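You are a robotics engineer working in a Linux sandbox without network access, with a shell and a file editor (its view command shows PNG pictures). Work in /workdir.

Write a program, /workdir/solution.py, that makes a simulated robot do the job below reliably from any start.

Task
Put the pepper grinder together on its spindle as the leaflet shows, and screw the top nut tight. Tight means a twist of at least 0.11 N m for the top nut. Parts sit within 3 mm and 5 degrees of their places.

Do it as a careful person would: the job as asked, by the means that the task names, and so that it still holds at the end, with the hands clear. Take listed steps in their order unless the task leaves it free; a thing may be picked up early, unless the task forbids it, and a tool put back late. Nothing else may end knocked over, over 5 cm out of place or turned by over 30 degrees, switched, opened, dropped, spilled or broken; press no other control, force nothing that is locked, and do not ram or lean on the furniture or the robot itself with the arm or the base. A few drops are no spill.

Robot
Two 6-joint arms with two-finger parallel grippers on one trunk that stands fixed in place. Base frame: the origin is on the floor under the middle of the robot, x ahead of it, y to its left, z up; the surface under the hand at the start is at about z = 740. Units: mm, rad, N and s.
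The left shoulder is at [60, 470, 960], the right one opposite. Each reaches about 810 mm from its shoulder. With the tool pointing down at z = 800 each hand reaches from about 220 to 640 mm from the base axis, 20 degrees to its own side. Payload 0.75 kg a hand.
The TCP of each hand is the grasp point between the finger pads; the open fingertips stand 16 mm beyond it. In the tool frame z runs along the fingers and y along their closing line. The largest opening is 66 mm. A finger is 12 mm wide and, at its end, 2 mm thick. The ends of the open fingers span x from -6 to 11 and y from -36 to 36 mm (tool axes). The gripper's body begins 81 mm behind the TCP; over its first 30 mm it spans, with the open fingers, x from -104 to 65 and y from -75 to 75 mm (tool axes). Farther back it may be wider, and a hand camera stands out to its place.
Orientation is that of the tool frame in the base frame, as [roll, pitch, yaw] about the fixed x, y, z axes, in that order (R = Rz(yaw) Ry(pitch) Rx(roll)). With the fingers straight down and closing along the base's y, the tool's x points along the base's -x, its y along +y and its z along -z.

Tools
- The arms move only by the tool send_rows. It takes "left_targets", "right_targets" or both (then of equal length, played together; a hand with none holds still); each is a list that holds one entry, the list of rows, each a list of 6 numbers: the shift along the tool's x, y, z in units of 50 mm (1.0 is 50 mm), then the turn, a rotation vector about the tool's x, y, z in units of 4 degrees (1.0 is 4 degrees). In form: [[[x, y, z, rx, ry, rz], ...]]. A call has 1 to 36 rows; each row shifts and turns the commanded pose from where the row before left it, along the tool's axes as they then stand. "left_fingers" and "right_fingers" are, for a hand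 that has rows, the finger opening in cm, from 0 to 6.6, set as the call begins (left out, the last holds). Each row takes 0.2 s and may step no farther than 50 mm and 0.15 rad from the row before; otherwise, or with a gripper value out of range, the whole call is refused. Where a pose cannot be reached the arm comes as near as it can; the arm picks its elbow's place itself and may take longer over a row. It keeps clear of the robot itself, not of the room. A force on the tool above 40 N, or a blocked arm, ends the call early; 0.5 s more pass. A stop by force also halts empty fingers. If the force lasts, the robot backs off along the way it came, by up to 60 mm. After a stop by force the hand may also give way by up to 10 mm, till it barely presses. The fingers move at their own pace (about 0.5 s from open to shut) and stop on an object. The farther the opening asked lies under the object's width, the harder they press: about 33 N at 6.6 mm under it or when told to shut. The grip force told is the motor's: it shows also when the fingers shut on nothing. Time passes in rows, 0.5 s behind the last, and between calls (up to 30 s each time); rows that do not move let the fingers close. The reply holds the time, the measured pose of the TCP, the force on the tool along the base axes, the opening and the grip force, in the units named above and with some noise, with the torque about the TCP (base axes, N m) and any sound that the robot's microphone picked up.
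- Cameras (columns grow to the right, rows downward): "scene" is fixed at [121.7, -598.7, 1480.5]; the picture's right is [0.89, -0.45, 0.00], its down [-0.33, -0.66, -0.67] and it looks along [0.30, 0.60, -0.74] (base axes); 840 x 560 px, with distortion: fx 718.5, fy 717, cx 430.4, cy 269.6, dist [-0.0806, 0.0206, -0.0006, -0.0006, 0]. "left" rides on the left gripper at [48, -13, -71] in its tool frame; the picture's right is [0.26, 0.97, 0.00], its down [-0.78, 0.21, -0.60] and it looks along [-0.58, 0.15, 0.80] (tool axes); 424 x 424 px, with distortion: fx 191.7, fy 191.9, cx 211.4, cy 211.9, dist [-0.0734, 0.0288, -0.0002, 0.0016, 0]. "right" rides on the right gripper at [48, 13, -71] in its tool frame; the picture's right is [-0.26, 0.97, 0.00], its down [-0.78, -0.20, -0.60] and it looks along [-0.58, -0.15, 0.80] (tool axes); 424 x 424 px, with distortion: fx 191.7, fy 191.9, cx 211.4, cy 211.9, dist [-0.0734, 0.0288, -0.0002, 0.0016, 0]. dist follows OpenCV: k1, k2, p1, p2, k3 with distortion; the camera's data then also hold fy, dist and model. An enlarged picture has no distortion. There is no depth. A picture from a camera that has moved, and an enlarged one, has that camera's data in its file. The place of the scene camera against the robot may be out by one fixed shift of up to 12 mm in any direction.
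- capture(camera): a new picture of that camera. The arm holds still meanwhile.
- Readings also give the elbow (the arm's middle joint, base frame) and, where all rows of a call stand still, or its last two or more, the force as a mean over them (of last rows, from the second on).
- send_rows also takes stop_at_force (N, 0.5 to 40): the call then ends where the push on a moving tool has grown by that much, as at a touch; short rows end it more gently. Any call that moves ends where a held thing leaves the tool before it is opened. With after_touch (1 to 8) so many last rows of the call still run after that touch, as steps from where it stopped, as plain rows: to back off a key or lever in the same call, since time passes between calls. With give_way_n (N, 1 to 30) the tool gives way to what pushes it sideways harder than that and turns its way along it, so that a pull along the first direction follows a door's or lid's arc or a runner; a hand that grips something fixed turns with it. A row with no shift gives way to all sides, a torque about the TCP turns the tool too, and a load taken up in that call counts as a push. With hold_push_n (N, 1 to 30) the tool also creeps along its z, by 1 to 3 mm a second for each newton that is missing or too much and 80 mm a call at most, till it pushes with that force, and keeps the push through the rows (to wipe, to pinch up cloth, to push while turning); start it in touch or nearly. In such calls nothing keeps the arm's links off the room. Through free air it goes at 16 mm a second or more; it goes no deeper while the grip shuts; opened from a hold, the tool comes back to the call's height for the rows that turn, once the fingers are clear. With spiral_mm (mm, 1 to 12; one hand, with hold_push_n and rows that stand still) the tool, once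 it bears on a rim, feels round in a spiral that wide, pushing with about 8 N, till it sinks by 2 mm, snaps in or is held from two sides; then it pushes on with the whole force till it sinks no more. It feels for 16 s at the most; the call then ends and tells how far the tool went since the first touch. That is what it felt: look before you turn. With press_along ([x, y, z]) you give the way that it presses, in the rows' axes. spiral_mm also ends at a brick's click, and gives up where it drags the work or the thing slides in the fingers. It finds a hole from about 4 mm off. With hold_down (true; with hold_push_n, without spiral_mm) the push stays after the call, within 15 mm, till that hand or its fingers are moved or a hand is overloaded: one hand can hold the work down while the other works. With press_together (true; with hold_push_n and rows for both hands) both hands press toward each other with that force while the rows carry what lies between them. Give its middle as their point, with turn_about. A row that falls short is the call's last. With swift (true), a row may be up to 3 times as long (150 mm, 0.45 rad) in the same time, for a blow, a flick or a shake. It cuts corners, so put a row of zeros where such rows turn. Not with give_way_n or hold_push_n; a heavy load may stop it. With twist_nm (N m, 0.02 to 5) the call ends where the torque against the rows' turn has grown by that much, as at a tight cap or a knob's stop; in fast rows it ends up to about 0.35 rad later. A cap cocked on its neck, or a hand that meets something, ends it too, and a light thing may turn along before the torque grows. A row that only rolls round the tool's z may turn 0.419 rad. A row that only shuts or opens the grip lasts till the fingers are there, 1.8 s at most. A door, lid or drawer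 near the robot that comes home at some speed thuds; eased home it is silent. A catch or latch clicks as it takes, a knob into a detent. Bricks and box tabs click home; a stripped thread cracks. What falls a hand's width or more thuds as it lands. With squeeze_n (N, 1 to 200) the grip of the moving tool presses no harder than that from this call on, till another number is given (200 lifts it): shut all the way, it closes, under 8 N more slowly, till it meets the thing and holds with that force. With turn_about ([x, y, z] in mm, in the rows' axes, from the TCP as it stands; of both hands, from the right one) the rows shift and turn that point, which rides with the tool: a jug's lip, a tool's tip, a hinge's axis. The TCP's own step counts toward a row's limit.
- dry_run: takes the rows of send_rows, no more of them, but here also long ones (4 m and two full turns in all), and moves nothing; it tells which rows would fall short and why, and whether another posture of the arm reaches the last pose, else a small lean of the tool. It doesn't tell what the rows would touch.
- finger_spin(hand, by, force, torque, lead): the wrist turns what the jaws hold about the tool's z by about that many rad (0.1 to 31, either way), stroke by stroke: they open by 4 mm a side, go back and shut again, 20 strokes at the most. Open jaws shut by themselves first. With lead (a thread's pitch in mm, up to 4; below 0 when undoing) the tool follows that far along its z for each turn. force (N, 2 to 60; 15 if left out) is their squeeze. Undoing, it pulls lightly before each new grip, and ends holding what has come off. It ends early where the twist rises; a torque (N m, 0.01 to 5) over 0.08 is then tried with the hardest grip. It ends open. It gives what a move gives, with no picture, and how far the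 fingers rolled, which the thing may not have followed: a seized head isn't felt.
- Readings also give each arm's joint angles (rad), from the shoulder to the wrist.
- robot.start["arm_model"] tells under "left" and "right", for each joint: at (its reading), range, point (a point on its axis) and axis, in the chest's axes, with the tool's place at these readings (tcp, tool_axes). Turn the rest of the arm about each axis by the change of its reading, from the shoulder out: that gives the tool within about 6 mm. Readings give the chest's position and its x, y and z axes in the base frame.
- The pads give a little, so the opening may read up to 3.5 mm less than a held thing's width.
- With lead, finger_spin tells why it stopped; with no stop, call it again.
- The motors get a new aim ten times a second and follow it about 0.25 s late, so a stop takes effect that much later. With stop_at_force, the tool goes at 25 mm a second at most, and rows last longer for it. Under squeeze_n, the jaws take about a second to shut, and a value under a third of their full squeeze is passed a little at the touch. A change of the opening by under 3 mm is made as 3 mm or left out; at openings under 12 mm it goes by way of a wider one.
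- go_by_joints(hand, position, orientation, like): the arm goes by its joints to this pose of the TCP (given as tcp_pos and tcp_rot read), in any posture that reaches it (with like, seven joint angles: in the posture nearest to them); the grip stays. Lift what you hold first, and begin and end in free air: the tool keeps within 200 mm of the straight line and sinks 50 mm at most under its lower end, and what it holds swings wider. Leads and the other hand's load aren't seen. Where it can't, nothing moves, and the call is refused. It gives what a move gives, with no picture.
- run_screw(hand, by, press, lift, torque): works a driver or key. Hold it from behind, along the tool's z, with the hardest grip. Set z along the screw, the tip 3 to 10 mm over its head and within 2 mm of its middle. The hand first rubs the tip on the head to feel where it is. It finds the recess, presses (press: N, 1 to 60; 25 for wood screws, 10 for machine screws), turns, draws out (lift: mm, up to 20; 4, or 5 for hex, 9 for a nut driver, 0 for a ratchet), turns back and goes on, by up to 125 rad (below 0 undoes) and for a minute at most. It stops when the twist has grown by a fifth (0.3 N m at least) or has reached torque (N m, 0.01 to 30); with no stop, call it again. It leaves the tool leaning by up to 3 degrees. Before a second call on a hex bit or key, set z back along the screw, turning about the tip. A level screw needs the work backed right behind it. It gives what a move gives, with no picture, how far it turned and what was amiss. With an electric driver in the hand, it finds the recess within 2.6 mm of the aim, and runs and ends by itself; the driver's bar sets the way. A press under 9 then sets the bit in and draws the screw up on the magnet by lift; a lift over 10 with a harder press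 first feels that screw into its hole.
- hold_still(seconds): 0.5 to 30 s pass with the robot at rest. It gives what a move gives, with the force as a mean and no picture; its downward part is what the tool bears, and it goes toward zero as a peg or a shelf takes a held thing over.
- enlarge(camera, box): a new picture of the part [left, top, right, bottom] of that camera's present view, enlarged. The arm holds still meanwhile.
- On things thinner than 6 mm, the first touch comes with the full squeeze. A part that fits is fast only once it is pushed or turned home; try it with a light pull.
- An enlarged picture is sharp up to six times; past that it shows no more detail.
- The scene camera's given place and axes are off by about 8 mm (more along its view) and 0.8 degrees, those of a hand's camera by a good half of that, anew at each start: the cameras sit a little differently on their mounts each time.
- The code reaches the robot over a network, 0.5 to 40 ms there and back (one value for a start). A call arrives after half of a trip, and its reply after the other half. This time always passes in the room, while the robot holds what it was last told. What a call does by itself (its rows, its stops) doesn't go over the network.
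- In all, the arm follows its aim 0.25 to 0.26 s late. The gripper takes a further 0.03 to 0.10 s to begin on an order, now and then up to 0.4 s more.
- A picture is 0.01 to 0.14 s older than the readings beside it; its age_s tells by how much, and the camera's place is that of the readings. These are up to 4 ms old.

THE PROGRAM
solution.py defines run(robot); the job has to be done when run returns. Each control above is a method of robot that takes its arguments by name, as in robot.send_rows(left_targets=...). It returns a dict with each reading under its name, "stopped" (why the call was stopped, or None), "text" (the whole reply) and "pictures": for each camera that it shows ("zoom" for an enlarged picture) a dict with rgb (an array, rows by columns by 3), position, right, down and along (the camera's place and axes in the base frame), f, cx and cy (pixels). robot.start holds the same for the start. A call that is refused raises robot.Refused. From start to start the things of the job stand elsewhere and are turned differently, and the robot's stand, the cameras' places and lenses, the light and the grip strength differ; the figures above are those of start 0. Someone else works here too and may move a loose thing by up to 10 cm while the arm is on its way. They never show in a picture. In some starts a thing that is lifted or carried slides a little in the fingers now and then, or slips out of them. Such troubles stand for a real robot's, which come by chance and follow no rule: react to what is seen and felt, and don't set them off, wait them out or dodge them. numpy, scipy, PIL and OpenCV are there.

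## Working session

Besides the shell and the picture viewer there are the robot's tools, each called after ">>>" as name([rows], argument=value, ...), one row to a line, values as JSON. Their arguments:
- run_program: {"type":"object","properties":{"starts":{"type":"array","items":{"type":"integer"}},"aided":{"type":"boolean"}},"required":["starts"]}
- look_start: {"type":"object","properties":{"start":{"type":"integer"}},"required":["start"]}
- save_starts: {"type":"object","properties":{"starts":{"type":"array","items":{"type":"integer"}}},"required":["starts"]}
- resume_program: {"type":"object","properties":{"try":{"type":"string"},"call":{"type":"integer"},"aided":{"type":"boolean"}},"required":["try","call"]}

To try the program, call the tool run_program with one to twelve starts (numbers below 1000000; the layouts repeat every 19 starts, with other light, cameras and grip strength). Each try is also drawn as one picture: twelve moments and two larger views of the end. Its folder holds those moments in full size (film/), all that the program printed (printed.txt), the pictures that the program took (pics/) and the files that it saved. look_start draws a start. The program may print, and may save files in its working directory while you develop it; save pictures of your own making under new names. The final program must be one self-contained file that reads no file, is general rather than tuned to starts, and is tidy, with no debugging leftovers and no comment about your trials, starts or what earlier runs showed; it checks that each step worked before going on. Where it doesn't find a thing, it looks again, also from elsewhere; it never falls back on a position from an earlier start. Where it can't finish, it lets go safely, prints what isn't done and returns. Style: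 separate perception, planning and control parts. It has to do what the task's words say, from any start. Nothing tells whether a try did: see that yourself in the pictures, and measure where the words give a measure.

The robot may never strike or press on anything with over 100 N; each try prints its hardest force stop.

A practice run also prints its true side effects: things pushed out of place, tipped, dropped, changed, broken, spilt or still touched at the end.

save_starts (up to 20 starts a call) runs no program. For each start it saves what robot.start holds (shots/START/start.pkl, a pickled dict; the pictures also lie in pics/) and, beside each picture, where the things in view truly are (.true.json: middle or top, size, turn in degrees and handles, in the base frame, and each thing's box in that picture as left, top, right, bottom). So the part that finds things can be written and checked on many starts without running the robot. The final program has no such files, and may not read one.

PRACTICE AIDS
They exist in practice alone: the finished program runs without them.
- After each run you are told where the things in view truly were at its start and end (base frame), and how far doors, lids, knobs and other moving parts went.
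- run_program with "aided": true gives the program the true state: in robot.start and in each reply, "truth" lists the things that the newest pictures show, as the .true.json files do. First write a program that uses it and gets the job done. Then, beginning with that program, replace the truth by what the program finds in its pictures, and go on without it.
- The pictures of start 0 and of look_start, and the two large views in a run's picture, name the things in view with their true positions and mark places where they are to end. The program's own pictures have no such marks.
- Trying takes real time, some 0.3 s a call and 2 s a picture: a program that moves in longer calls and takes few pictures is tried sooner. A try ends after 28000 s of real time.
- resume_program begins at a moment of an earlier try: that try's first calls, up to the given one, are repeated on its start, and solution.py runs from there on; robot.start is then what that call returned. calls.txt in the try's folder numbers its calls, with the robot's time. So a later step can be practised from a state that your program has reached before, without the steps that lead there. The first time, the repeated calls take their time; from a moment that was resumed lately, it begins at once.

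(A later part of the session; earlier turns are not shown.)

```bash
cd /workdir && cat src/d_world.py src/e_plan.py
```

```text
# ======================================================================================
# Perception: where the arms, the cameras and the parts truly are
# ======================================================================================

class ArmModel:
    """An arm's geometry with its errors: six joint offsets, and the camera's shift and turn on its mount."""

    SPREAD = np.r_[np.radians([1.5, 1.5, 1.5, 4, 3, 4]), 5, 5, 5, np.radians([0.4, 0.4, 0.4])]

    def __init__(self, start, side):
        self.kinematics = Kinematics(start["arm_model"][side], np.array(start["chest position"]))
        self.given_mount = inverse(reported_pose(start, side)) @ Picture(start["pictures"][side]).reported
        self.errors = np.zeros(12)
        self.seen_tcp = None

    @property
    def mount(self):
        return pose(turn(self.errors[9:]) @ self.given_mount[:3, :3], self.given_mount[:3, 3] + self.errors[6:9])

    def tcp_miss(self):
        return np.zeros(3) if self.seen_tcp is None else transform(self.mount, self.seen_tcp)

    def tool(self, motor_angles):
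        return self.kinematics.tool(motor_angles + self.errors[:6])

    def motor_angles(self, tool):
        return self.kinematics.angles(tool) - self.errors[:6]


class View:
    """What a hand's camera sees from where the hand stands now. Places are in the base frame."""

    def __init__(self, robot, side, model, opening):
        self.robot, self.side, self.model, self.opening = robot, side, model, opening
        self.wide = Picture(robot.capture(camera=side)["pictures"][side])
        self.angles = model.kinematics.angles(self.wide.reported @ inverse(model.given_mount))
        self.classes = colour_classes(self.wide)
        self.zooms = []

    @property
    def tool(self):
        return self.model.tool(self.angles)

    @property
    def camera(self):
        return self.tool @ self.model.mount

    def fingers(self, margin=0.02):
        return finger_shadow(self.model.mount, self.opening, margin)

    def zoom(self, points):
        """An enlarged picture of these points of the camera's frame."""
        pixels = np.clip(self.wide.project(points), 0, self.wide.size - 1)
        half = np.clip(np.ptp(pixels, axis=0).max() / 2 + 8, 35, self.wide.size.min() / 2 - 1)
        for size, picture in self.zooms:
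            if size < 1.3 * half and picture.shows(picture.project(points), 12).all():
                return picture
        middle = np.clip((pixels.min(0) + pixels.max(0)) / 2, half, self.wide.size - 1 - half)
        box = [int(edge) for edge in (*(middle - half), *(middle + half))]
        self.zooms.append((half, Picture(self.robot.enlarge(camera=self.side, box=box)["pictures"]["zoom"])))
        return self.zooms[-1][1]

    def locate(self, solid, place, reach, others=(), depth=2.0, tilt=0.004):
        """Fit a solid that lies within reach of this place. others are the (solid, place) that may hide it."""
        hidden = self.hidden_by(others)
        place = inverse(self.camera) @ place
        if reach > 3:
            place = self.level(slide(self.wide, solid, place, hidden, reach), place, solid)
        seen = outline(self.wide, solid, place, hidden).points
        if len(seen) < 8:
            return Fit(self.camera @ place, 0.0)
        zoom = self.zoom(seen)
        scales = 1 + np.linspace(-1, 1, 5) * depth / np.linalg.norm(seen.mean(0))
        fit = refine([zoom], solid, slide(zoom, solid, place, hidden, 2.5, scales), hidden, depth, tilt)
        return Fit(self.camera @ fit.place, fit.score)

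    def level(self, place, before, solid):
        """Move a place along the line of sight to the height that it had before."""
        middle, old = (transform(each, solid.height / 2 * UP) for each in (place, before))
        up = self.camera[2, :3]
        return shifted(place, middle * np.clip((old - middle) @ up / min(middle @ up, -1.0), -0.1, 0.1))

    def hidden_by(self, others):
        """A test for the points of the camera's frame that the fingers or these (solid, place) hide."""
        fingers = self.fingers()
        frames = [(solid, inverse(place) @ self.camera) for solid, place in others]
        return lambda points: np.any([fingers(points)] + [solid.hides(transform(frame, points), frame[:3, 3])
                                                          for solid, frame in frames], 0)

    def search(self, names, doubt, rotations=(np.eye(3),)):
        """All parts of these names that are seen on the table, as (name, fit in the camera's frame).
        doubt is the share by which the camera's aim and distances may be out."""
        camera, hidden = self.camera, self.fingers(0.02 + doubt / 2)
        scales = 1 + doubt * np.linspace(-2, 2, 5)
        rough = []
        for name in names:
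            solid = BARE_FOOT if name == "foot" else SOLIDS[name]
            matches = [match for rotation in rotations for match in colour_matches(
                self.wide, self.classes, camera, solid, PARTS[name].colours, rotation, hidden, 4)]
            for colour, place in sorted(matches, key=lambda match: -match[0])[:4 + len(rotations)]:
                place = slide(self.wide, solid, inverse(camera) @ place, hidden, 3 + 0.3 * solid.radius, scales)
                fit = refine([self.wide], solid, place, hidden, doubt * np.linalg.norm(place[:3, 3]), doubt)
                if colour * fit.score > 0.36:
                    rough.append((name, solid, colour, fit.place))
        close = []
        for name, solid, colour, place in rough:
            zoom = self.zoom(transform(place, solid.shell()))
            place = slide(zoom, solid, place, hidden, 2.5, 1 + doubt * np.linspace(-1.5, 1.5, 7))
            fit = refine([zoom], solid, place, hidden, doubt * np.linalg.norm(place[:3, 3]) / 2, doubt / 2)
            close.append((name, solid, fit._replace(score=fit.score * np.sqrt(colour))))
        found = []
        for name, solid, fit in sorted(close, key=lambda entry: -entry[2].score):
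            sight = unit(transform(fit.place, UP * solid.height / 2))
            size = solid.radius / np.linalg.norm(fit.place[:3, 3])
            if fit.score > MIN_FIND and all(angle_between(sight, other) > 0.8 * max(size, big) for _, _, other, big in found):
                found.append((name, fit, sight, size))
        return [entry[:2] for entry in found]


MIN_FIND = 0.35

Sighting = namedtuple("Sighting", "side angles mark height point")


class Calibration:
    """Finds both arms' errors from sightings of marks: parts that stand still on the table."""

    def __init__(self, start):
        self.models = {side: ArmModel(start, side) for side in SIDES}
        self.marks, self.sightings = [], []

    def add_mark(self, position):
        self.marks.append(np.array(position[:2]))
        return len(self.marks) - 1

    def add(self, view, mark, place, height):
        """Note that the point at this height on the axis of place (in the camera's frame) stands over the mark."""
        self.sightings.append(Sighting(view.side, view.angles, mark, height, transform(place, height * UP)))

    def misses(self, marks):
        """By how many standard deviations each sighting is out, in the camera's frame."""
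        sides, angles, index, heights, seen = (np.array(column) for column in zip(*self.sightings))
        points = np.c_[marks[index], TABLE_Z + heights, np.ones(len(index))]
        expected = np.zeros_like(seen)
        for side, model in self.models.items():
            own = sides == side
            expected[own] = (inverse(model.tool(angles[own]) @ model.mount) @ points[own, :, None])[:, :3, 0]
        ranges = np.linalg.norm(expected, axis=1, keepdims=True)
        across = (unit(expected) - unit(seen)) * ranges / (0.2 + 0.001 * ranges)
        along = (ranges - np.linalg.norm(seen, axis=1, keepdims=True)) / (1.0 + 0.02 * ranges)
        return np.c_[across, along]

    def solve(self, tolerances=(1.5,)):
        """Fit errors and marks; sightings that are out by much more than the tolerance count for little."""
        def unpack(values):
            for model, errors in zip(self.models.values(), values[:24].reshape(2, 12)):
                model.errors = errors * ArmModel.SPREAD
            return values[24:].reshape(-1, 2)

        def residuals(values, weights):
            sightings = self.misses(unpack(values)) * weights
            fingers = [model.tcp_miss() / 0.2 for model in self.models.values()]
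            return np.r_[sightings.ravel(), np.ravel(fingers), values[:24], (values[24:] - before) / 100]

        before = np.ravel(self.marks)
        values = np.r_[np.ravel([model.errors / ArmModel.SPREAD for model in self.models.values()]), before]
        for tolerance in np.repeat(tolerances, 2):
            out = np.linalg.norm(self.misses(unpack(values)), axis=1, keepdims=True)
            weights = 1.5 / tolerance / np.sqrt(1 + (out / tolerance) ** 2)
            values = least_squares(residuals, values, args=(weights,), max_nfev=4, method="trf", x_scale="jac").x
        self.marks = list(unpack(values))


class World:
    """What is known of the table: the parts' places, what is on the spindle and where the leaflets begin."""

    def __init__(self, start):
        self.calibration = Calibration(start)
        self.places, self.marks, self.stack = {}, {}, []
        self.area, self.wall = None, None

    def bodies(self, *leave_out):
        """(solid, place) of all that stands on the table."""
        loose = [(SOLIDS[name], place) for name, place in self.places.items() if name not in leave_out]
        fitted = [(SOLIDS[name], self.seat(name)) for name in self.stack if name not in leave_out]
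        return loose + fitted

    def seat(self, name):
        return shifted(self.places["foot"], PARTS[name].seat * UP)

    def landmark(self):
        """The part by which the grinder is best seen from above."""
        return [name for name in ["foot"] + self.stack if SOLIDS[name].radius > 20][-1]

    def survey(self, looks):
        """Calibrate both arms and place the parts, from (view, what was found in it) of many looks."""
        finds = [(view, name, fit) for view, found in looks for name, fit in found]
        self.choose(finds, 45.0)
        self.calibration.solve((60, 20, 6, 1.5))
        for side, model in self.calibration.models.items():
            own = [view for view, _ in looks if view.side == side]
            model.seen_tcp = find_tcp([view.wide for view in own], model.mount, own[0].opening)
        self.calibration.solve()
        self.choose(finds, 5.0)
        self.calibration.solve()
        self.places = {name: standing(self.calibration.marks[mark]) for name, mark in self.marks.items()}
        corners = np.vstack([transform(place, solid.shell()) for solid, place in self.bodies()])[:, :2]
        self.area = np.array([corners.min(0), corners.max(0)])
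        self.wall = self.find_wall([view for view, _ in looks])

    def choose(self, finds, radius):
        """Give each name the spot on which most finds of it agree within radius."""
        calibration = self.calibration
        calibration.marks, calibration.sightings, self.marks = [], [], {}
        names, scores = np.array([name for _, name, _ in finds]), np.array([fit.score for _, _, fit in finds])
        spots = np.array([on_table(view.camera, transform(fit.place, mark_height(name) * UP), mark_height(name))
                          for view, name, fit in finds])
        near = np.linalg.norm(spots[:, None] - spots, axis=-1) < radius
        agree = near & (names[:, None] == names)
        taken = np.zeros(len(finds), bool)
        for best in np.argsort(-(agree @ scores)):
            name = str(names[best])
            if name not in self.marks and not taken[best] and (agree[best].sum() > 1 or scores[best] > SURE):
                self.marks[name] = calibration.add_mark(spots[agree[best]].mean(0))
                taken |= np.linalg.norm(spots - spots[best], axis=1) < 12
                for view, _, fit in (finds[i] for i in np.flatnonzero(agree[best])):
                    calibration.add(view, self.marks[name], fit.place, mark_height(name))

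    def find_wall(self, views):
        """The x at which the bare wood ends behind the parts."""
        (_, right), (far, left) = self.area
        xs = far + np.arange(0, 250, 3.0)
        points = np.stack(np.broadcast_arrays(xs[:, None], np.arange(right, left, 10.0), TABLE_Z), -1)
        wood, seen = np.zeros((2,) + points.shape[:2])
        for view in views:
            local = transform(inverse(view.camera), points.reshape(-1, 3))
            pixels = view.wide.project(local)
            shown = view.wide.shows(pixels) & (unit(local)[:, 2] > 0.6) & ~view.fingers(0.05)(local)
            seen += shown.reshape(seen.shape)
            wood += (shown & (view.wide.at(view.classes, pixels) <= SHADE)).reshape(seen.shape)
        ended = (wood < 0.4 * seen).mean(1) > 0.3
        return xs[ended.argmax()] - 3 if ended.any() else xs[-1]

    def note(self, view, name, place):
        """Take in a close look at a part on the table."""
        self.places[name] = place
        if place[2, 2] > 0.99:
            if name not in self.marks or np.linalg.norm(self.calibration.marks[self.marks[name]] - place[:2, 3]) > 3:
                self.marks[name] = self.calibration.add_mark(place[:2, 3])

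    def gone(self, view):
        """The parts at whose places the view shows bare wood."""
        names = []
        for name, place in self.places.items():
            solid = BARE_FOOT if name == "foot" else SOLIDS[name]
            middle = UP * solid.height / 2
            points = transform(inverse(view.camera) @ place, middle + 0.7 * (solid.shell(count=8) - middle))
            pixels = view.wide.project(points)
            shown = view.wide.shows(pixels) & (unit(points)[:, 2] > 0.6) & ~view.fingers(0.05)(points)
            if shown.all() and (view.wide.at(view.classes, pixels) == WOOD).mean() > 0.8:
                names.append(name)
        return names


SURE = 0.6


def mark_height(name):
    return (BARE_FOOT if name == "foot" else SOLIDS[name]).height


def standing(spot):
    return pose(position=[spot[0], spot[1], TABLE_Z])


def on_table(camera, point, height):
    """x and y at which the ray to a point of the camera's frame is at this height over the table."""
    ray = camera[:3, :3] @ point
    return (camera[:3, 3] + ray * (TABLE_Z + height - camera[2, 3]) / ray[2])[:2]


def crossing(sights):
    """The point that best fits these (eye, point): sharply across each line of sight, loosely along it."""
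    weights = [np.eye(3) - 0.99 * np.outer(unit(point - eye), unit(point - eye)) for eye, point in sights]
    return np.linalg.solve(sum(weights), sum(weight @ point for weight, (_, point) in zip(weights, sights)))


# ======================================================================================
# Planning
# ======================================================================================

FULL_OPENING = 66.0
MAX_REACH = 598.0
YAWS = np.radians(np.arange(-180, 180, 10))
TILTS = np.radians([0, 10, 20, 30, 35])

Grasp = namedtuple("Grasp", "cost side tool")


def box_points(*spans, step=10.0):
    """Points on the faces of a box."""
    axes = [np.linspace(low, high, int(np.ceil(abs(high - low) / step)) + 1) for low, high in spans]
    points = np.stack(np.meshgrid(*axes), -1).reshape(-1, 3)
    return points[(points[..., None] == np.array(spans)).any((1, 2))]


def body_points(side):
    """The hand without its fingers, in the tool frame: rail, camera, bracket and wrist."""
    camera = -13 * SIDES[side]
    return np.vstack([box_points((-36, 16), (-75, 75), (-108, -81)),
                      box_points((16, 66), (camera - 11, camera + 11), (-92, -68)),
                      box_points((-106, -25), (-32, 32), (-152, -106), step=14),
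                      box_points((-35, 35), (-35, 35), (-230, -108), step=18)])


def finger_points(opening):
    slices = []
    for z in np.arange(18.5, -82, -10):
        grown = min((18.5 - z) / 70, 1)
        slices.append(box_points((-5 - 30 * grown, 9 + 15 * grown), (0, 3 + 27 * grown), (z, z)))
    finger = np.vstack(slices) + [0, opening / 2, 0]
    return np.vstack([finger, finger * [1, -1, 1]])


def open_width(name):
    """The finger opening with which a part is approached and let go."""
    return min(FULL_OPENING, grip_width(name) + 20)


def grip_width(name):
    solid = SOLIDS[name]
    return 2 * (solid.r[-3] if name == "foot" else solid.radius)


def pad_point(name):
    """Where a part is held, in the tool frame: mid-pad, but the nut on the wrist's axis."""
    return np.array([0.0 if name == "nut" else 2.0, 0.0, PARTS[name].pad])


def grip_poses(name, place, rotations):
    """The tool's poses, so turned, that have the part between the pads."""
    return pose(rotations, transform(place, PARTS[name].grip * UP) - rotations @ pad_point(name))


def hover_height(name):
    """How far over its grip the hand looks at a part."""
    return 40.0 if name == "foot" else max(40.0, SOLIDS[name].height - PARTS[name].grip + 35)


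class Planner:
    """Chooses arms, grips, spots and routes that can be reached and keep clear of things."""

    def __init__(self, world):
        self.world, self.models = world, world.calibration.models
        self.bodies = {side: body_points(side) for side in SIDES}

    def strain(self, side, tools):
        """How hard these poses are for the arm: 0 is easy, above 1 is not to be tried."""
        model = self.models[side]
        kinematics, angles = model.kinematics, model.motor_angles(tools)
        reach = np.linalg.norm(kinematics.wrist(tools) - kinematics.shoulder, axis=-1)
        spare = np.minimum(angles - kinematics.limits[:, 0], kinematics.limits[:, 1] - angles).min(-1)
        return np.max([(reach - MAX_REACH) / 50 + 1, (0.35 - spare) / 0.25, (0.6 - angles[..., 4]) / 0.35,
                       (np.abs(angles[..., 3]) - 1.0) / 0.6, 0 * reach], 0)

    def posts(self, bodies):
        """Upright cylinders (x, y, radius, top) round these (solid, place)."""
        posts = []
        for solid, place in bodies:
            for piece in (BARE_FOOT, SPINDLE_END) if solid is SOLIDS["foot"] else (solid,):
                shell = transform(place, piece.shell(count=8))
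                middle = (shell.min(0) + shell.max(0))[:2] / 2
                posts.append((*middle, np.linalg.norm(shell[:, :2] - middle, axis=1).max(), shell[:, 2].max()))
        return posts

    def clearance(self, side, tools, opening, posts, load=np.zeros((0, 3))):
        """The least room that the hand, its load and the forearm have at each of these poses."""
        kinematics = self.models[side].kinematics
        own = np.vstack([self.bodies[side], finger_points(opening), load])
        points = own @ tools[:, :3, :3].transpose(0, 2, 1) + tools[:, None, :3, 3]
        elbows, wrists = kinematics.links(kinematics.angles(tools))[0], kinematics.wrist(tools)
        forearm = wrists[:, None] + np.linspace(0, 1, 12)[:, None] * (elbows - wrists)[:, None]
        room = points[:, :len(self.bodies[side]), 2].min(1) - TABLE_Z
        for cloud, thickness in ((points, 0), (forearm, 40)):
            x, y, z = np.moveaxis(cloud, -1, 0).astype(np.float32)
            recess = np.maximum(np.minimum(0.3 * (z - TABLE_Z), 0.7 * (LEAFLET_TOP - z)), 0)
            gaps = np.maximum(self.world.wall + recess - x, z - LEAFLET_TOP)
            for post_x, post_y, radius, top in posts:
                gaps = np.minimum(gaps, np.maximum(np.hypot(x - post_x, y - post_y) - radius, z - top))
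            room = np.minimum(room, gaps.min(1) - thickness)
        return room

    def costs(self, side, tools, rises, opening, posts):
        """The cost of working at each pose and at these heights over it; infinite where that is not possible."""
        flat = tools.reshape(-1, 4, 4)
        strain = np.max([self.strain(side, shifted(flat, rise * UP)) for rise in rises], 0)
        costs, able = np.full(len(flat), np.inf), strain <= 1
        strain = strain + 0.1 * np.abs(self.models[side].motor_angles(flat)[:, 5])
        if able.any():
            room = self.clearance(side, shifted(flat[able], min(rises) * UP), opening, posts)
            costs[able] = np.where(room > 7, strain[able] ** 2 + 3 * np.clip(1 - room / 28, 0, 1) ** 2, np.inf)
        return costs.reshape(tools.shape[:-2])

    def table_costs(self, side, name, place, bodies):
        """Poses and costs, by tilt and yaw, of gripping a part at this place."""
        tools = grip_poses(name, place, hand_turn(YAWS, TILTS[:, None]))
        return tools, self.costs(side, tools, (0, hover_height(name)), open_width(name), self.posts(bodies))

    def stop_height(self, side, name, tool):
        """How high a part's bottom is over the table when the hand can follow it no farther down the spindle."""
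        part = PARTS[name]
        body = (self.bodies[side] - pad_point(name)) @ tool[:3, :3].T
        overhead = body[np.hypot(body[:, 0], body[:, 1]) < 13, 2].min(initial=np.inf)
        return max(part.seat + 2.0, SPINDLE_TOP + 6 - overhead - part.grip)

    def spindle_costs(self, side, name, foot, bodies):
        """Poses (with the part on the spindle's tip) and costs, by tilt and yaw, of threading a part."""
        tools = grip_poses(name, shifted(foot, SPINDLE_TOP * UP), hand_turn(YAWS, TILTS[:, None]))
        costs = np.full(tools.shape[:2], np.inf)
        for row, tilt in enumerate(TILTS[:1] if name == "nut" else TILTS):
            low = self.stop_height(side, name, tools[row, 0]) - SPINDLE_TOP
            lean = abs(np.degrees(tilt) - PARTS[name].lean) / 30
            costs[row] = lean + self.costs(side, tools[row], (low, low / 2, 20), open_width(name), self.posts(bodies))
        return tools, costs

    def fitting(self, name, place, foot, bodies):
        """The best grasp of a part at this place with which it can go onto the spindle; None if there is none."""
        grasps = []
        for side in SIDES:
            tools, costs = self.table_costs(side, name, place, bodies + [(SOLIDS["foot"], foot)])
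            if np.isfinite(costs).any():
                costs = costs + self.spindle_costs(side, name, foot, bodies)[1].min(1, keepdims=True)
                grasps.append(Grasp(costs.min(), side, tools.reshape(-1, 4, 4)[costs.argmin()]))
        return min((grasp for grasp in grasps if np.isfinite(grasp.cost)), key=lambda grasp: grasp.cost, default=None)

    def carrying(self, name, spot):
        """The best grasp of a part with which it can be stood on this spot; None if there is none."""
        grasps, bodies = [], self.world.bodies(name)
        for side in SIDES:
            tools, costs = self.table_costs(side, name, self.world.places[name], bodies)
            costs = costs + self.table_costs(side, name, spot, bodies)[1].min(1, keepdims=True)
            grasps.append(Grasp(costs.min(), side, tools.reshape(-1, 4, 4)[costs.argmin()]))
        return min((grasp for grasp in grasps if np.isfinite(grasp.cost)), key=lambda grasp: grasp.cost, default=None)

    def free_spots(self, name, count):
        """Roomy spots among the parts, near the middle between the arms, the best first."""
        radius = SOLIDS[name].radius
        (near, right), (far, left) = self.world.area + [[radius], [-radius]]
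        spots = np.stack(np.meshgrid(np.arange(near, far, 8), np.arange(right, left, 8)), -1).reshape(-1, 2)
        room = np.min([np.linalg.norm(spots - post[:2], axis=1) - post[2] - radius
                       for post in self.posts(self.world.bodies(name))], 0)
        merit = np.minimum(room, 50) - 0.3 * np.maximum(spots[:, 0] - 320, 0) - 0.2 * np.abs(spots[:, 1])
        merit[room < 12] = -np.inf
        chosen = []
        while len(chosen) < count and np.isfinite(merit.max(initial=-np.inf)):
            chosen.append(spots[merit.argmax()])
            merit[np.linalg.norm(spots - chosen[-1], axis=1) < 35] = -np.inf
        return [standing(spot) for spot in chosen]

    def job_cost(self, foot):
        """The cost of fitting all parts with the foot at this place; a part that needs a new grip counts high."""
        total, names = 0.0, [name for name in PARTS if name in self.world.places and name != "foot"]
        for index, name in enumerate(names):
            bodies = self.world.bodies("foot", *names[:index + 1])
            grasp = self.fitting(name, self.world.places[name], foot, bodies)
            if grasp is None:
                threading = min(self.spindle_costs(side, name, foot, bodies)[1].min() for side in SIDES)
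            total += grasp.cost if grasp else 5 + min(threading, 100)
        return total

    def work_spot(self):
        """Where to move the foot and with which grasp; None if it stands well enough."""
        best, move = self.job_cost(self.world.places["foot"]) - 4, None
        for spot in self.free_spots("foot", 8):
            grasp = self.carrying("foot", spot)
            if grasp and grasp.cost < best:
                cost = grasp.cost + self.job_cost(spot)
                if cost < best:
                    best, move = cost, (spot, grasp)
        return move

    def relay(self, name):
        """A spot from which the part can be fitted, and the grasp that takes it there."""
        options = []
        for spot in self.free_spots(name, 14):
            grasp = self.carrying(name, spot)
            onward = grasp and self.fitting(name, spot, self.world.places["foot"], self.world.bodies(name, "foot", *self.world.stack))
            if onward:
                options.append((grasp.cost + onward.cost, spot, grasp))
        if not options:
            raise Failure(f"no hand can bring the {PARTS[name].title} to the spindle")
        return min(options, key=lambda option: option[0])[1:]

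    def tip_looks(self, side, name, hold, tool):
        """Two poses near this one, in which the held part is on the tip, from which the camera sees the tip past it."""
        model, solid = self.models[side], SOLIDS[name]
        tip = transform(tool, hold[:3, 3])
        end = tip + np.array([(x, y, z) for x in (-5, 5) for y in (-5, 5) for z in (4, -15)])
        sideways, fingers = tool[:3, 1], finger_shadow(model.mount, grip_width(name), 0.04)
        shifts = np.array([up * UP + across * sideways + out * np.cross(sideways, UP) for up in (22, 30, 40, 55)
                           for across in (-25, -12, 0, 12, 25) for out in (-20, 0, 15, 30, 45)])
        tools = shifted(tool, shifts)
        room = self.clearance(side, tools, grip_width(name), self.posts(self.world.bodies()))
        able = (self.strain(side, tools) < 1.05) & (room > 10)
        for index in np.flatnonzero(able):
            camera, part = tools[index] @ model.mount, inverse(tools[index] @ hold)
            able[index] = not (fingers(transform(inverse(camera), end)).any()
                               or solid.hides(transform(part, end), transform(part, camera[:3, 3])).any())
        if not able.any():
            raise Failure("the spindle's tip cannot be looked at")
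        tools, lengths = tools[able], np.linalg.norm(shifts[able], axis=1)
        sights = unit((tools @ model.mount)[:, :3, 3] - tip)
        merit = np.minimum(angle_between(sights[:, None], sights), 0.45) - (1.2 * lengths + lengths[:, None]) / 500
        return tools[list(np.unravel_index(merit.argmax(), merit.shape))]

    def heading(self, side, tool):
        """The hand's yaw, counted the way round that the wrist can turn."""
        waist = self.models[side].kinematics.angles(tool)[0]
        return waist + (np.arctan2(-tool[0, 1], tool[1, 1]) - waist + np.pi) % (2 * np.pi) - np.pi

    def leg(self, side, start, end, step):
        """Poses about step apart from start to end, drawn in where they lie beyond the arm's reach."""
        kinematics = self.models[side].kinematics
        swing = self.heading(side, end) - self.heading(side, start)
        turning = abs(swing) + angle_between(start[:3, 2], turn(-swing * UP) @ end[:3, 2])
        count = int(np.ceil(max(np.linalg.norm(end[:3, 3] - start[:3, 3]) / step, turning / 0.12, 1e-3)))
        shares = np.arange(1, count + 1) / count
        tools = between(start, pose(turn(-swing * UP) @ end[:3, :3], end[:3, 3]), shares)
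        tools[:, :3, :3] = turn(shares[:, None] * swing * UP) @ tools[:, :3, :3]
        out = kinematics.wrist(tools) - kinematics.shoulder
        level = np.linalg.norm(out[:, :2], axis=1)
        excess = np.maximum(level - np.sqrt(MAX_REACH ** 2 - out[:, 2] ** 2), 0)
        return shifted(tools, -excess[:, None] * unit(out * [1, 1, 0]))

    def route(self, side, start, goal, opening, step, load=np.zeros((0, 3))):
        """The lowest way from start to goal that keeps clear, or else the clearest one."""
        posts, options = self.posts(self.world.bodies()), []
        ends = self.clearance(side, np.array([start, goal]), opening, posts, load).min()
        for height, back in itertools.product((0, 810, 870, 950, 1000, 1060), (0, 70)):
            rise, fall = (shifted(end, max(height - end[2, 3], 0) * UP) for end in (start, goal))
            across = self.leg(side, rise, fall, 10)
            stations = [start, rise, shifted(across[len(across) // 2], [-back, 0, 0]), fall, goal]
            tools = np.vstack([self.leg(side, a, b, step) for a, b in zip(stations, stations[1:])
                               if not np.allclose(a, b)] or [goal[None]])
            room = min(self.clearance(side, tools, opening, posts, load).min(), 25, ends)
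            options.append((room - 10 * max(self.strain(side, tools).max() - 1.4, 0), tools))
            if options[-1][0] >= min(25, ends) - 1:
                break
        room, tools = max(options, key=lambda option: option[0])
        if room < min(3, ends - 5):
            raise Failure(f"the {side} hand has no clear way")
        return tools
```

```bash
cd /workdir && cat src/f_arm.py
```

```text
# ======================================================================================
# Control
# ======================================================================================

ROW_SHIFT, ROW_TURN, MAX_ROWS = 50.0, np.radians(4), 36


class Arm:
    """Moves one hand to true poses, making up for the joints' offsets, sag and friction."""

    def __init__(self, robot, side, model):
        self.robot, self.side, self.model = robot, side, model
        self.command = reported_pose(robot.start, side)
        self.trim = np.zeros(6)
        self.read(robot.start)

    def read(self, reply):
        self.reply = reply
        self.angles = self.model.kinematics.angles(reported_pose(reply, self.side))
        self.opening = reply[self.side + "_opening"]
        self.push = reply[self.side + "_contact_force"][2]

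    @property
    def tool(self):
        """Where the hand is."""
        return self.model.tool(self.angles)

    @property
    def aim(self):
        """Where the hand was last sent."""
        return self.model.tool(self.model.kinematics.angles(self.command) - self.trim)

    def view(self):
        view = View(self.robot, self.side, self.model, self.opening)
        self.angles = view.angles
        return view

    def follow(self, tools, width=None, **options):
        """Pass through these poses, one to a row. False if the robot stopped on the way."""
        commands = [self.command]
        for command in self.model.kinematics.tool(self.model.motor_angles(np.array(tools)) + self.trim):
            step = inverse(commands[-1]) @ command
            count = int(max(np.linalg.norm(step[:3, 3]) / 48, np.linalg.norm(turn_vector(step[:3, :3])) / 0.145)) + 1
            commands.extend(between(commands[-1], command, np.arange(1, count + 1) / count))
        return self.send(inverse(np.array(commands[:-1])) @ np.array(commands[1:]), width, **options)

    def send(self, steps, width=None, **options):
        """Make these steps, each in the tool's axes. False if the robot stopped on the way."""
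        shifts, turns = steps[:, :3, 3], turn_vector(steps[:, :3, :3])
        rows = np.c_[shifts / ROW_SHIFT, turns / ROW_TURN].tolist()
        if width is not None:
            options[self.side + "_fingers"] = width / 10
        for first in range(0, len(rows), MAX_ROWS):
            self.read(self.robot.send_rows(**{self.side + "_targets": [rows[first:first + MAX_ROWS]]}, **options))
            if self.reply["stopped"]:
                self.take_stand()
                return False
        for step in pose(turn(turns), shifts):
            self.command = self.command @ step
        return True

    def take_stand(self):
        """Go on from where the hand stands, after the robot has changed its command by itself."""
        self.command, self.trim = reported_pose(self.reply, self.side), np.zeros(6)

    def roll_to(self, angle, step, **options):
        """Turn the last joint alone."""
        swing = angle - self.model.kinematics.angles(self.command)[5]
        count = int(abs(swing) / step) + 1
        return self.send(pose(turn(np.full((count, 1), swing / count) * UP)), **options)

    def bear_down(self, force):
        down = -reported_pose(self.reply, self.side)[2, :3]
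        self.send(pose(position=np.zeros((8, 3))), hold_push_n=force, press_along=down.tolist())

    def ease_off(self):
        """Take back a push until only the joints' friction is left of it."""
        self.take_stand()
        for _ in range(12):
            if self.push < 4:
                break
            self.straight(shifted(self.aim, np.clip(self.push / 4, 1.5, 5) * UP), 2)
        self.take_stand()

    def travel(self, tools, width=None):
        """Follow a route and come to rest gently."""
        before = tools[-2] if len(tools) > 1 else self.aim
        self.trim = np.zeros(6)
        return self.follow([*tools[:-1], *between(before, tools[-1], [0.6, 0.9, 1.0])], width)

    def straight(self, goal, step, **options):
        start = self.aim
        count = int(np.linalg.norm(goal[:3, 3] - start[:3, 3]) / step) + 1
        return self.follow(between(start, goal, np.arange(1, count + 1) / count), **options)

    def fingers(self, width, **options):
        self.follow([self.aim] * 2, width, **options)

    def correct(self, gain):
        """Learn from how far the hand has come to rest off its aim."""
        self.trim += gain * (self.model.motor_angles(self.aim) - self.angles)

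    def settle(self, goal, point, rise, tolerance, tries=8):
        """Come down on the goal until this point of the tool frame is there, each time making up for the last miss.

        Small corrections would stick in the joints' friction; a fresh approach repeats well.
        """
        for attempt in range(tries):
            if not self.follow([shifted(goal, share * rise * UP) for share in (1, 1, 0.6, 0.25, 0)]):
                return False
            miss = transform(self.tool, point) - transform(goal, point)
            if np.hypot(*miss[:2]) < tolerance * (1 + attempt / tries) and abs(miss[2]) < 1.0 + attempt / tries:
                return True
            self.correct(1.0 if attempt == 0 else 0.6)
        return np.hypot(*miss[:2]) < 3 * tolerance
```

```bash
cd /workdir && cat src/g_task.py; cat dev/dbg.py dev/mk.sh dev/xb.py
```

```text
# ======================================================================================
# The job
# ======================================================================================

# x, y (to the hand's own side), z, yaw (likewise) and tilt in degrees
SURVEY = [(340, 330, 1030, 0, 15), (420, 300, 1035, -90, 5), (420, 200, 1035, -150, 0), (390, 0, 1030, -50, 20),
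          (380, 100, 1030, -10, 28), (320, 90, 1030, 0, 0), (340, 80, 1030, 70, 0), (330, 150, 970, -20, 35)]
PARKING = (280, 450, 1050, 0, 0)
FREE_STEP, LOADED_STEP = 45.0, 28.0
MIN_FIT = 0.3
TOUCH = 9.0
ROLL_SPAN = 2.6
TIGHT_TWIST = 0.2


class Setback(Exception):
    """A step did not work out and is to be begun again."""


def station(side, x, y, z, yaw, tilt):
    sign = SIDES[side]
    return pose(hand_turn(sign * np.radians(yaw), np.radians(tilt)), [x, sign * y, z])


class Job:
    def __init__(self, robot):
        self.robot = robot
        self.world = World(robot.start)
        self.planner = Planner(self.world)
        self.arms = {side: Arm(robot, side, model) for side, model in self.world.calibration.models.items()}
        self.working = None
        self.held, self.hold = None, None

    def run(self):
        self.survey()
        move = self.planner.work_spot()
        if move:
            self.attempt("foot", lambda: self.carry("foot", *move))
        for name in list(PARTS)[1:]:
            self.attempt(name, lambda: self.fit(name))
        self.use(None)

    def attempt(self, name, step):
        for _ in range(6):
            try:
                return step()
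            except Setback as setback:
                print(f"{PARTS[name].title}: {setback}")
                self.recover()
        raise Failure(f"the {PARTS[name].title} could not be put in its place")

    def recover(self):
        if self.held:
            raise Failure("held")

    # ---- moving about

    def survey(self):
        looks = []
        for arm in self.arms.values():
            start = arm.aim
            arm.straight(pose(start[:3, :3], [min(start[0, 3], 300), start[1, 3] + 30 * SIDES[arm.side], 1045]), FREE_STEP)
            arm.travel(self.planner.leg(arm.side, arm.aim, station(arm.side, *PARKING), FREE_STEP), FULL_OPENING)
        for side, arm in self.arms.items():
            for where in SURVEY:
                arm.travel(self.planner.leg(side, arm.aim, station(side, *where), FREE_STEP))
                view = arm.view()
                looks.append((view, view.search(PARTS, 0.06)))
            arm.straight(shifted(arm.aim, 70 * UP), FREE_STEP)
            arm.travel(self.planner.leg(side, arm.aim, station(side, *PARKING), FREE_STEP))
        self.world.survey(looks)

    def use(self, side):
        """Park the arm that has worked unless it is this one, and give this one."""
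        if self.working not in (None, side):
            self.go(self.arms[self.working], station(self.working, *PARKING))
        self.working = side
        return self.arms.get(side)

    def go(self, arm, goal, width=None):
        load = transform(self.hold, SOLIDS[self.held].shell()) if self.held else np.zeros((0, 3))
        opening = max(arm.opening, width or 0)
        route = self.planner.route(arm.side, arm.aim, goal, opening, LOADED_STEP if self.held else FREE_STEP, load)
        if not arm.travel(route, width):
            raise Setback(f"the hand was stopped on its way ({arm.reply['stopped']})")

    # ---- picking up and putting down

    def look_at(self, view, name):
        """Where the loose part stands exactly."""
        world = self.world
        solid = BARE_FOOT if name == "foot" else SOLIDS[name]
        fit = view.locate(solid, world.places[name], 8, world.bodies(name))
        if fit.score < MIN_FIT:
            raise Setback("it is not where it was")
        world.note(view, name, fit.place)
        world.calibration.add(view, world.marks[name], inverse(view.camera) @ fit.place, mark_height(name))
        return fit.place

    def pick(self, name, grasp):
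        arm, pad = self.use(grasp.side), pad_point(name)
        self.go(arm, shifted(grasp.tool, hover_height(name) * UP), open_width(name))
        arm.correct(1.0)
        place = self.look_at(arm.view(), name)
        goal = grip_poses(name, place, grasp.tool[:3, :3])
        arm.straight(shifted(goal, 8 * UP), 12)
        arm.correct(1.0)
        if not arm.settle(goal, pad, 14, 0.6 if name == "nut" else 1.0):
            raise Setback("the fingers did not come to it")
        arm.fingers(0)
        if abs(arm.opening + 1.8 - grip_width(name)) > 3:
            arm.fingers(open_width(name))
            arm.straight(shifted(goal, hover_height(name) * UP), 20)
            raise Setback("the fingers did not close on it")
        self.held, self.hold = name, between_pads(name, inverse(arm.tool) @ place)
        del self.world.places[name]
        self.world.marks.pop(name, None)
        arm.straight(shifted(goal, 35 * UP), 8)
        self.measure_hold(arm.view())
        return arm

    def measure_hold(self, view):
        """Find how the part sits in the fingers."""
        name = self.held
        if abs(view.opening + 1.8 - grip_width(name)) > 3:
            self.held = None
            raise Setback("it slipped out of the fingers")
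        fit = view.locate(SOLIDS[name], view.tool @ self.hold, 2, depth=1.0, tilt=0.02)
        if fit.score < MIN_FIT:
            raise Setback("it is not seen in the fingers")
        self.hold = inverse(view.tool) @ fit.place

    def upright(self, rotation, bottom):
        """The tool's pose, turned about like this, that holds the part upright with its bottom there."""
        rotation = turn_onto(rotation @ self.hold[:3, 2], UP) @ rotation
        return pose(rotation, bottom - rotation @ self.hold[:3, 3])

    def best_turn(self, arm, tools, costs):
        """Of the planner's poses by tilt and yaw, the best rotation for the grip that the hand has."""
        row = np.abs(TILTS - np.arccos(-self.hold[2, 2])).argmin()
        if not np.isfinite(costs[row].min()):
            raise Setback("the hand cannot reach there with this grip")
        return tools[row, costs[row].argmin(), :3, :3]

    def carry(self, name, spot, grasp):
        arm = self.pick(name, grasp)
        rotation = self.best_turn(arm, *self.planner.table_costs(arm.side, name, spot, self.world.bodies()))
        self.go(arm, self.upright(rotation, spot[:3, 3] + 35 * UP))
        arm.correct(1.0)
        self.measure_hold(arm.view())
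        goal = self.upright(rotation, spot[:3, 3])
        arm.straight(shifted(goal, 10 * UP), 10)
        arm.correct(1.0)
        arm.settle(shifted(goal, 3 * UP), self.hold[:3, 3], 12, 2.0)
        arm.straight(shifted(goal, -2 * UP), 2)
        self.world.places[name] = standing(transform(arm.tool, self.hold[:3, 3]))
        self.let_go(arm, hover_height(name))
        self.look_at(arm.view(), name)

    def let_go(self, arm, rise):
        arm.fingers(open_width(self.held))
        self.held = None
        arm.straight(shifted(arm.aim, rise * UP), 15)

    # ---- the spindle

    def fit(self, name):
        world = self.world
        grasp = self.planner.fitting(name, world.places[name], world.places["foot"], world.bodies(name, "foot", *world.stack))
        if grasp is None:
            self.carry(name, *self.planner.relay(name))
            return self.fit(name)
        arm = self.pick(name, grasp)
        rotation = self.best_turn(arm, *self.planner.spindle_costs(
            arm.side, name, world.places["foot"], world.bodies("foot", *world.stack)))
        for _ in range(5):
            tip = self.sight_tip(arm, rotation)
            if self.enter(arm, rotation, tip):
                break
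        else:
            raise Setback("it did not go onto the spindle")
        if name == "nut":
            return self.screw(arm, rotation)
        self.lower(arm, rotation, tip)
        world.stack.append(name)
        self.let_go(arm, tip[2] + 45 - arm.aim[2, 3])
        self.check_seat(arm.view(), name)

    def sight_grinder(self, view, load=()):
        """Bring the grinder's place up to date. False if it is not seen."""
        world, mark = self.world, self.world.landmark()
        others = [*load, *world.bodies(mark, "foot"), (SPINDLE_ROD, world.places["foot"])]
        fit = view.locate(BARE_FOOT if mark == "foot" else SOLIDS[mark], world.seat(mark), 10, others)
        if fit.score > MIN_FIT:
            world.places["foot"] = pose(position=fit.place[:3, 3] - PARTS[mark].seat * UP)
        return fit.score > MIN_FIT

    def sight_tip(self, arm, rotation):
        """Where the spindle's tip is, from a look at it from either side."""
        world, name = self.world, self.held
        sights = []
        for tool in self.planner.tip_looks(arm.side, name, self.hold, self.upright(
                rotation, world.places["foot"][:3, 3] + SPINDLE_TOP * UP)):
            self.go(arm, tool)
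            view = arm.view()
            self.measure_hold(view)
            load = [(SOLIDS[name], view.tool @ self.hold)]
            self.sight_grinder(view, load)
            end = view.locate(SPINDLE_END, world.places["foot"], 4, load + world.bodies("foot"), depth=1.0)
            if end.score < MIN_FIT:
                raise Setback("the spindle's tip is not seen")
            sights.append((view.camera[:3, 3], transform(end.place, SPINDLE_TOP * UP)))
        tip = crossing(sights)
        world.places["foot"] = standing(tip)
        return tip

    def enter(self, arm, rotation, tip):
        """Set the held part over the tip and push it on a little way."""
        name = self.held
        arm.follow([self.upright(rotation, tip + height * UP) for height in (25, 25, 25, 18, 12, 10)])
        arm.correct(1.0)
        for _ in range(3):
            bottom = self.hold[:3, 3]
            if not arm.settle(self.upright(rotation, tip + 2 * UP), bottom, 16, 0.5 if SOLIDS[name].r[0] < 5 else 2):
                return False
            self.measure_hold(arm.view())
            if np.linalg.norm(self.hold[:2, 3] - bottom[:2]) < 0.6:
                break
        for depth in np.arange(1, 22, 2.0):
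            arm.straight(self.upright(rotation, tip - depth * UP), 2)
            reached = tip[2] - transform(arm.tool, bottom)[2]
            if reached > 6 or arm.push > TOUCH:
                break
        if reached > (2.5 if name == "nut" else 6):
            return True
        arm.straight(self.upright(rotation, tip + 25 * UP), 10)
        return False

    def lower(self, arm, rotation, tip):
        """Follow the spindle down as far as the hand can."""
        name, bottom = self.held, self.hold[:3, 3]
        low = tip[2] - SPINDLE_TOP + self.planner.stop_height(arm.side, name, pose(rotation))
        for _ in range(30):
            arm.correct(0.6)
            height = transform(arm.aim, bottom)[2]
            if transform(arm.tool, bottom)[2] < low + 1.5 or arm.push > TOUCH:
                break
            arm.straight(self.upright(rotation, np.r_[tip[:2], max(height - 15, low)]), 5)

    def check_seat(self, view, name):
        world = self.world
        fit = view.locate(SOLIDS[name], world.seat(name), 4, world.bodies(name))

    def screw(self, arm, rotation):
        """Run the nut down, stroke by stroke, until it is tight."""
        world, gap = self.world, 6.5
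        for _ in range(14):
            push = 5 if gap > 2 else 22
            start = arm.angles[5]
            arm.bear_down(push)
            tight = not arm.roll_to(ROLL_SPAN, 0.3 if gap > 2 else 0.15, hold_push_n=push, twist_nm=TIGHT_TWIST)
            gap = max(gap - (arm.angles[5] - start) / (2 * np.pi), 0)
            arm.ease_off()
            self.held = "nut"
            self.let_go(arm, 25)
            if tight:
                return
            arm.roll_to(-ROLL_SPAN, 0.41)
            view = arm.view()
            self.sight_grinder(view, [(SOLIDS["nut"], shifted(world.seat("nut"), gap * UP))])
            fit = view.locate(SOLIDS["nut"], shifted(world.seat("nut"), gap * UP), 3, depth=1.0)
            goal = grip_poses("nut", fit.place, turn_onto(arm.tool[:3, 2], -UP) @ arm.tool[:3, :3])
            arm.straight(shifted(goal, 8 * UP), 12)
            arm.correct(1.0)
            arm.settle(goal, pad_point("nut"), 14, 0.6)
            arm.fingers(0)


def between_pads(name, hold):
    """A part's pose in the tool frame once the pads have centred it and set it square to them."""
    grip = transform(hold, PARTS[name].grip * UP) * [1, 0, 1]
    rotation = turn_onto(hold[:3, 2], unit(hold[:3, 2] * [1, 0, 1])) @ hold[:3, :3]
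    return pose(rotation, grip - PARTS[name].grip * rotation[:, 2])


def run(robot):
    try:
        Job(robot).run()
    except Failure as failure:
        print("Not done:", failure)


# ---- development only
import pickle, time, sys, traceback
np.set_printoptions(precision=2, suppress=True, linewidth=220)
LOG = []; FITS = []; TAG = ['']; OUT = open('out.txt', 'w'); TRUTH = {}; NCALL = [0]; KEEP = True
_N={'pepper grinder foot':'foot','cone burr':'cone','ring burr':'ring','spindle bush':'bush','pepper grinder barrel':'barrel','spindle guide':'guide','pepper grinder head':'head','brass collar':'collar','top nut':'nut'}
def say(*a): print(NCALL[0], *a, file=OUT, flush=True)
class Tap:
    def __init__(s, robot):
        s._r = robot; s.start = robot.start; s.Refused = robot.Refused
    def __getattr__(s, name):
        f = getattr(s._r, name)
        def call(**kw):
            r = f(**kw); NCALL[0] += 1
            TRUTH.update({_N[t['name']]: t for t in r.get('truth', []) or [] if t['name'] in _N})
            o = dict(r)
            o['pictures'] = {c: {k: (cv2.imencode('.png', v)[1] if k == 'rgb' else v) for k, v in p.items()} for c, p in r.get('pictures', {}).items()}
            LOG.append(dict(name=name, kw=kw, r=o, tag=TAG[-1]))
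            if r.get('stopped'): say('   STOPPED', name, r['stopped'])
            for l in r['text'].split('\n'):
                if 'sound' in l or 'heard' in l: say('   ', l)
            return r
        return call
def tru(n):
    t = TRUTH.get(n); return t and (t['centre'], t['tilt'])
def wrap(cls, name, after=None, tag=True):
    f = getattr(cls, name)
    def g(self, *a, **k):
        if tag: TAG.append(name)
        try: r = f(self, *a, **k)
        finally:
            if tag: TAG.pop()
        if after: after(self, r, *a, **k)
        return r
    setattr(cls, name, g)
def sname(so): return next((n for n, s in [*SOLIDS.items(), ('base', BARE_FOOT), ('tip', SPINDLE_END)] if s is so), '?')
def deg(a): return np.degrees(a)
def _loc(v, f, so, place, reach, others=(), **k):
    c = UP * (167 if so is SPINDLE_END else so.height / 2)
    say('    locate', TAG[-1], sname(so), '%.2f' % f.score, transform(f.place, c), 'd', transform(f.place, c) - transform(place, c), 'tilt %.1f' % deg(angle_between(f.place[:3, 2], place[:3, 2])))
    FITS.append(dict(call=len(LOG), n=NCALL[0], tag=TAG[-1], name=sname(so), score=f.score, guess=inverse(v.camera) @ place, fit=inverse(v.camera) @ f.place, camera=v.camera, mount=v.model.mount, opening=v.opening, others=[(sname(s), inverse(v.camera) @ p) for s, p in others]))
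wrap(View, 'locate', _loc, False)
def _fol(a, r, tools, *x, **k):
    say('      %s %s rows %d' % (a.side[0], TAG[-1], len(tools)), a.tool[:3, 3], 'miss', a.tool[:3, 3] - tools[-1][:3, 3], deg(turn_vector(a.tool[:3, :3] @ tools[-1][:3, :3].T)).round(1), 'F', np.array(a.reply[a.side + '_contact_force']).round(), 'op', a.opening)
wrap(Arm, 'follow', _fol, False)
wrap(Arm, 'settle')
def _rl(a, r, *x, **k):
    say('    ROLL' if len(x) > 1 else '    BEAR', x, k, 'q5 %.2f' % a.angles[5], a.tool[:3, 3], 'F', a.reply[a.side + '_contact_force'], 'T', a.reply[a.side + '_torque'], 'op', a.opening, a.reply[a.side + '_finger_force'])
wrap(Arm, 'roll_to', _rl); wrap(Arm, 'bear_down', _rl); wrap(Arm, 'ease_off')
wrap(Job, 'sight_grinder', lambda j, r, *a: say('      true', *[(n, *[int(c) for c in TRUTH[n]['centre']], int(TRUTH[n]['yaw']), TRUTH[n]['tilt']) for n in ('foot', 'nut') if n in TRUTH]), False)
def _surv(j, r):
    say('survey', {n: p[:2, 3].round() for n, p in j.world.places.items()}, 'wall', j.world.wall)
    for s, m in j.world.calibration.models.items(): say(s, deg(m.errors[:6]), m.errors[6:9])
wrap(Job, 'survey', _surv)
wrap(Job, 'pick', lambda j, r, n, g: say('PICKED', n, g.side, 'tilt %.0f yaw %.0f' % (deg(np.arccos(-g.tool[2, 2])), deg(np.arctan2(-g.tool[0, 1], g.tool[1, 1]))), 'grip at', transform(j.hold, PARTS[n].grip * UP), 'axis', j.hold[:3, 2], tru(n)))
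wrap(Job, 'measure_hold', lambda j, r, v: say('    hold', transform(j.hold, PARTS[j.held].grip * UP), deg(np.arctan2(j.hold[:2, 2], -j.hold[2, 2]))))
wrap(Job, 'sight_tip', lambda j, r, *a: say('  TIP', r, tru('foot')))
wrap(Job, 'enter', lambda j, r, *a: say('  ENTER', j.held, r))
wrap(Job, 'check_seat', lambda j, r, v, n: say('SEAT', n, tru(n), tru('foot')))
for n in ('lower', 'carry', 'look_at', 'go', 'let_go', 'screw'): wrap(Job, n)
def snap(j, what):
    w = j.world; c = w.calibration
    pickle.dump(dict(what=what, models={s: (m.errors, m.seen_tcp) for s, m in c.models.items()}, cal=(c.marks, [tuple(x) for x in c.sightings]),
        world={k: v for k, v in vars(w).items() if k != 'calibration'},
        arms={s: {k: v for k, v in vars(a).items() if k not in ('robot', 'model', 'reply')} for s, a in j.arms.items()},
        job={k: v for k, v in vars(j).items() if k not in ('robot', 'world', 'planner', 'arms')}), open('snap_%d.pkl' % NCALL[0], 'wb'))
    say('SNAP', what[0])
def restore(robot, run, call):
    D = pickle.load(open('/workdir/runs/%s/log.pkl' % run, 'rb')); S = pickle.load(open('/workdir/runs/%s/snap_%d.pkl' % (run, call), 'rb'))
    robot.start = D['start']; j = Job(robot); c = j.world.calibration; NCALL[0] = call
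    for s, m in c.models.items(): m.errors, m.seen_tcp = S['models'][s]
    c.marks, c.sightings = S['cal'][0], [Sighting(*x) for x in S['cal'][1]]
    vars(j.world).update(S['world']); vars(j).update(S['job'])
    for s, a in j.arms.items(): vars(a).update(S['arms'][s])
    return j, S['what']
def before(name, what):
    f = getattr(Job, name)
    def g(j, *a): snap(j, what(*a)); return f(j, *a)
    setattr(Job, name, g)
before('attempt', lambda n, *a: (n,))
before('screw', lambda arm, rot: ('screw', arm.side, rot))
_run = run
def run(robot):
    robot = Tap(robot); _print = print
    globals()['print'] = lambda *a, **k: _print(*a, **k) if 'file' in k else (say('PRINT', *a), _print(*a))
    try: globals().get('experiment', _run)(robot)
    except Exception: say(traceback.format_exc()); _print(traceback.format_exc()[-300:])
    finally: pickle.dump(dict(start=robot.start, log=LOG, fits=FITS), open('log.pkl', 'wb'))
#!/bin/bash
# mk.sh extra... : solution.py = src + extras
cd /workdir; cat src/*.py "$@" > solution.py; python3 -c "import ast;ast.parse(open('solution.py').read())"; wc -l solution.py

def brief(r, side):
    say('   R t=%.1f' % r['time_s'], r[side + '_tcp_pos'], 'q5 %.2f' % r[side + '_joint angles'][-1], 'F', r[side + '_contact_force'], 'T', r[side + '_torque'], 'op', r[side + '_opening'], r[side + '_finger_force'], r['stopped'] or '', {k: v for k, v in r.items() if k not in ('text', 'pictures', 'truth', 'stopped') and not any(k.startswith(p) for p in ('left', 'right', 'chest', 'time_s')) and v} or '')
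def state(robot, side):
    r = robot.capture(camera=side)
    say('        TRUE', *[(_N[t['name']], *[int(c) for c in t['centre']], 'yaw', int(t['yaw']), t['tilt']) for t in r['truth'] if _N.get(t['name']) in ('nut', 'foot', 'barrel')])
```

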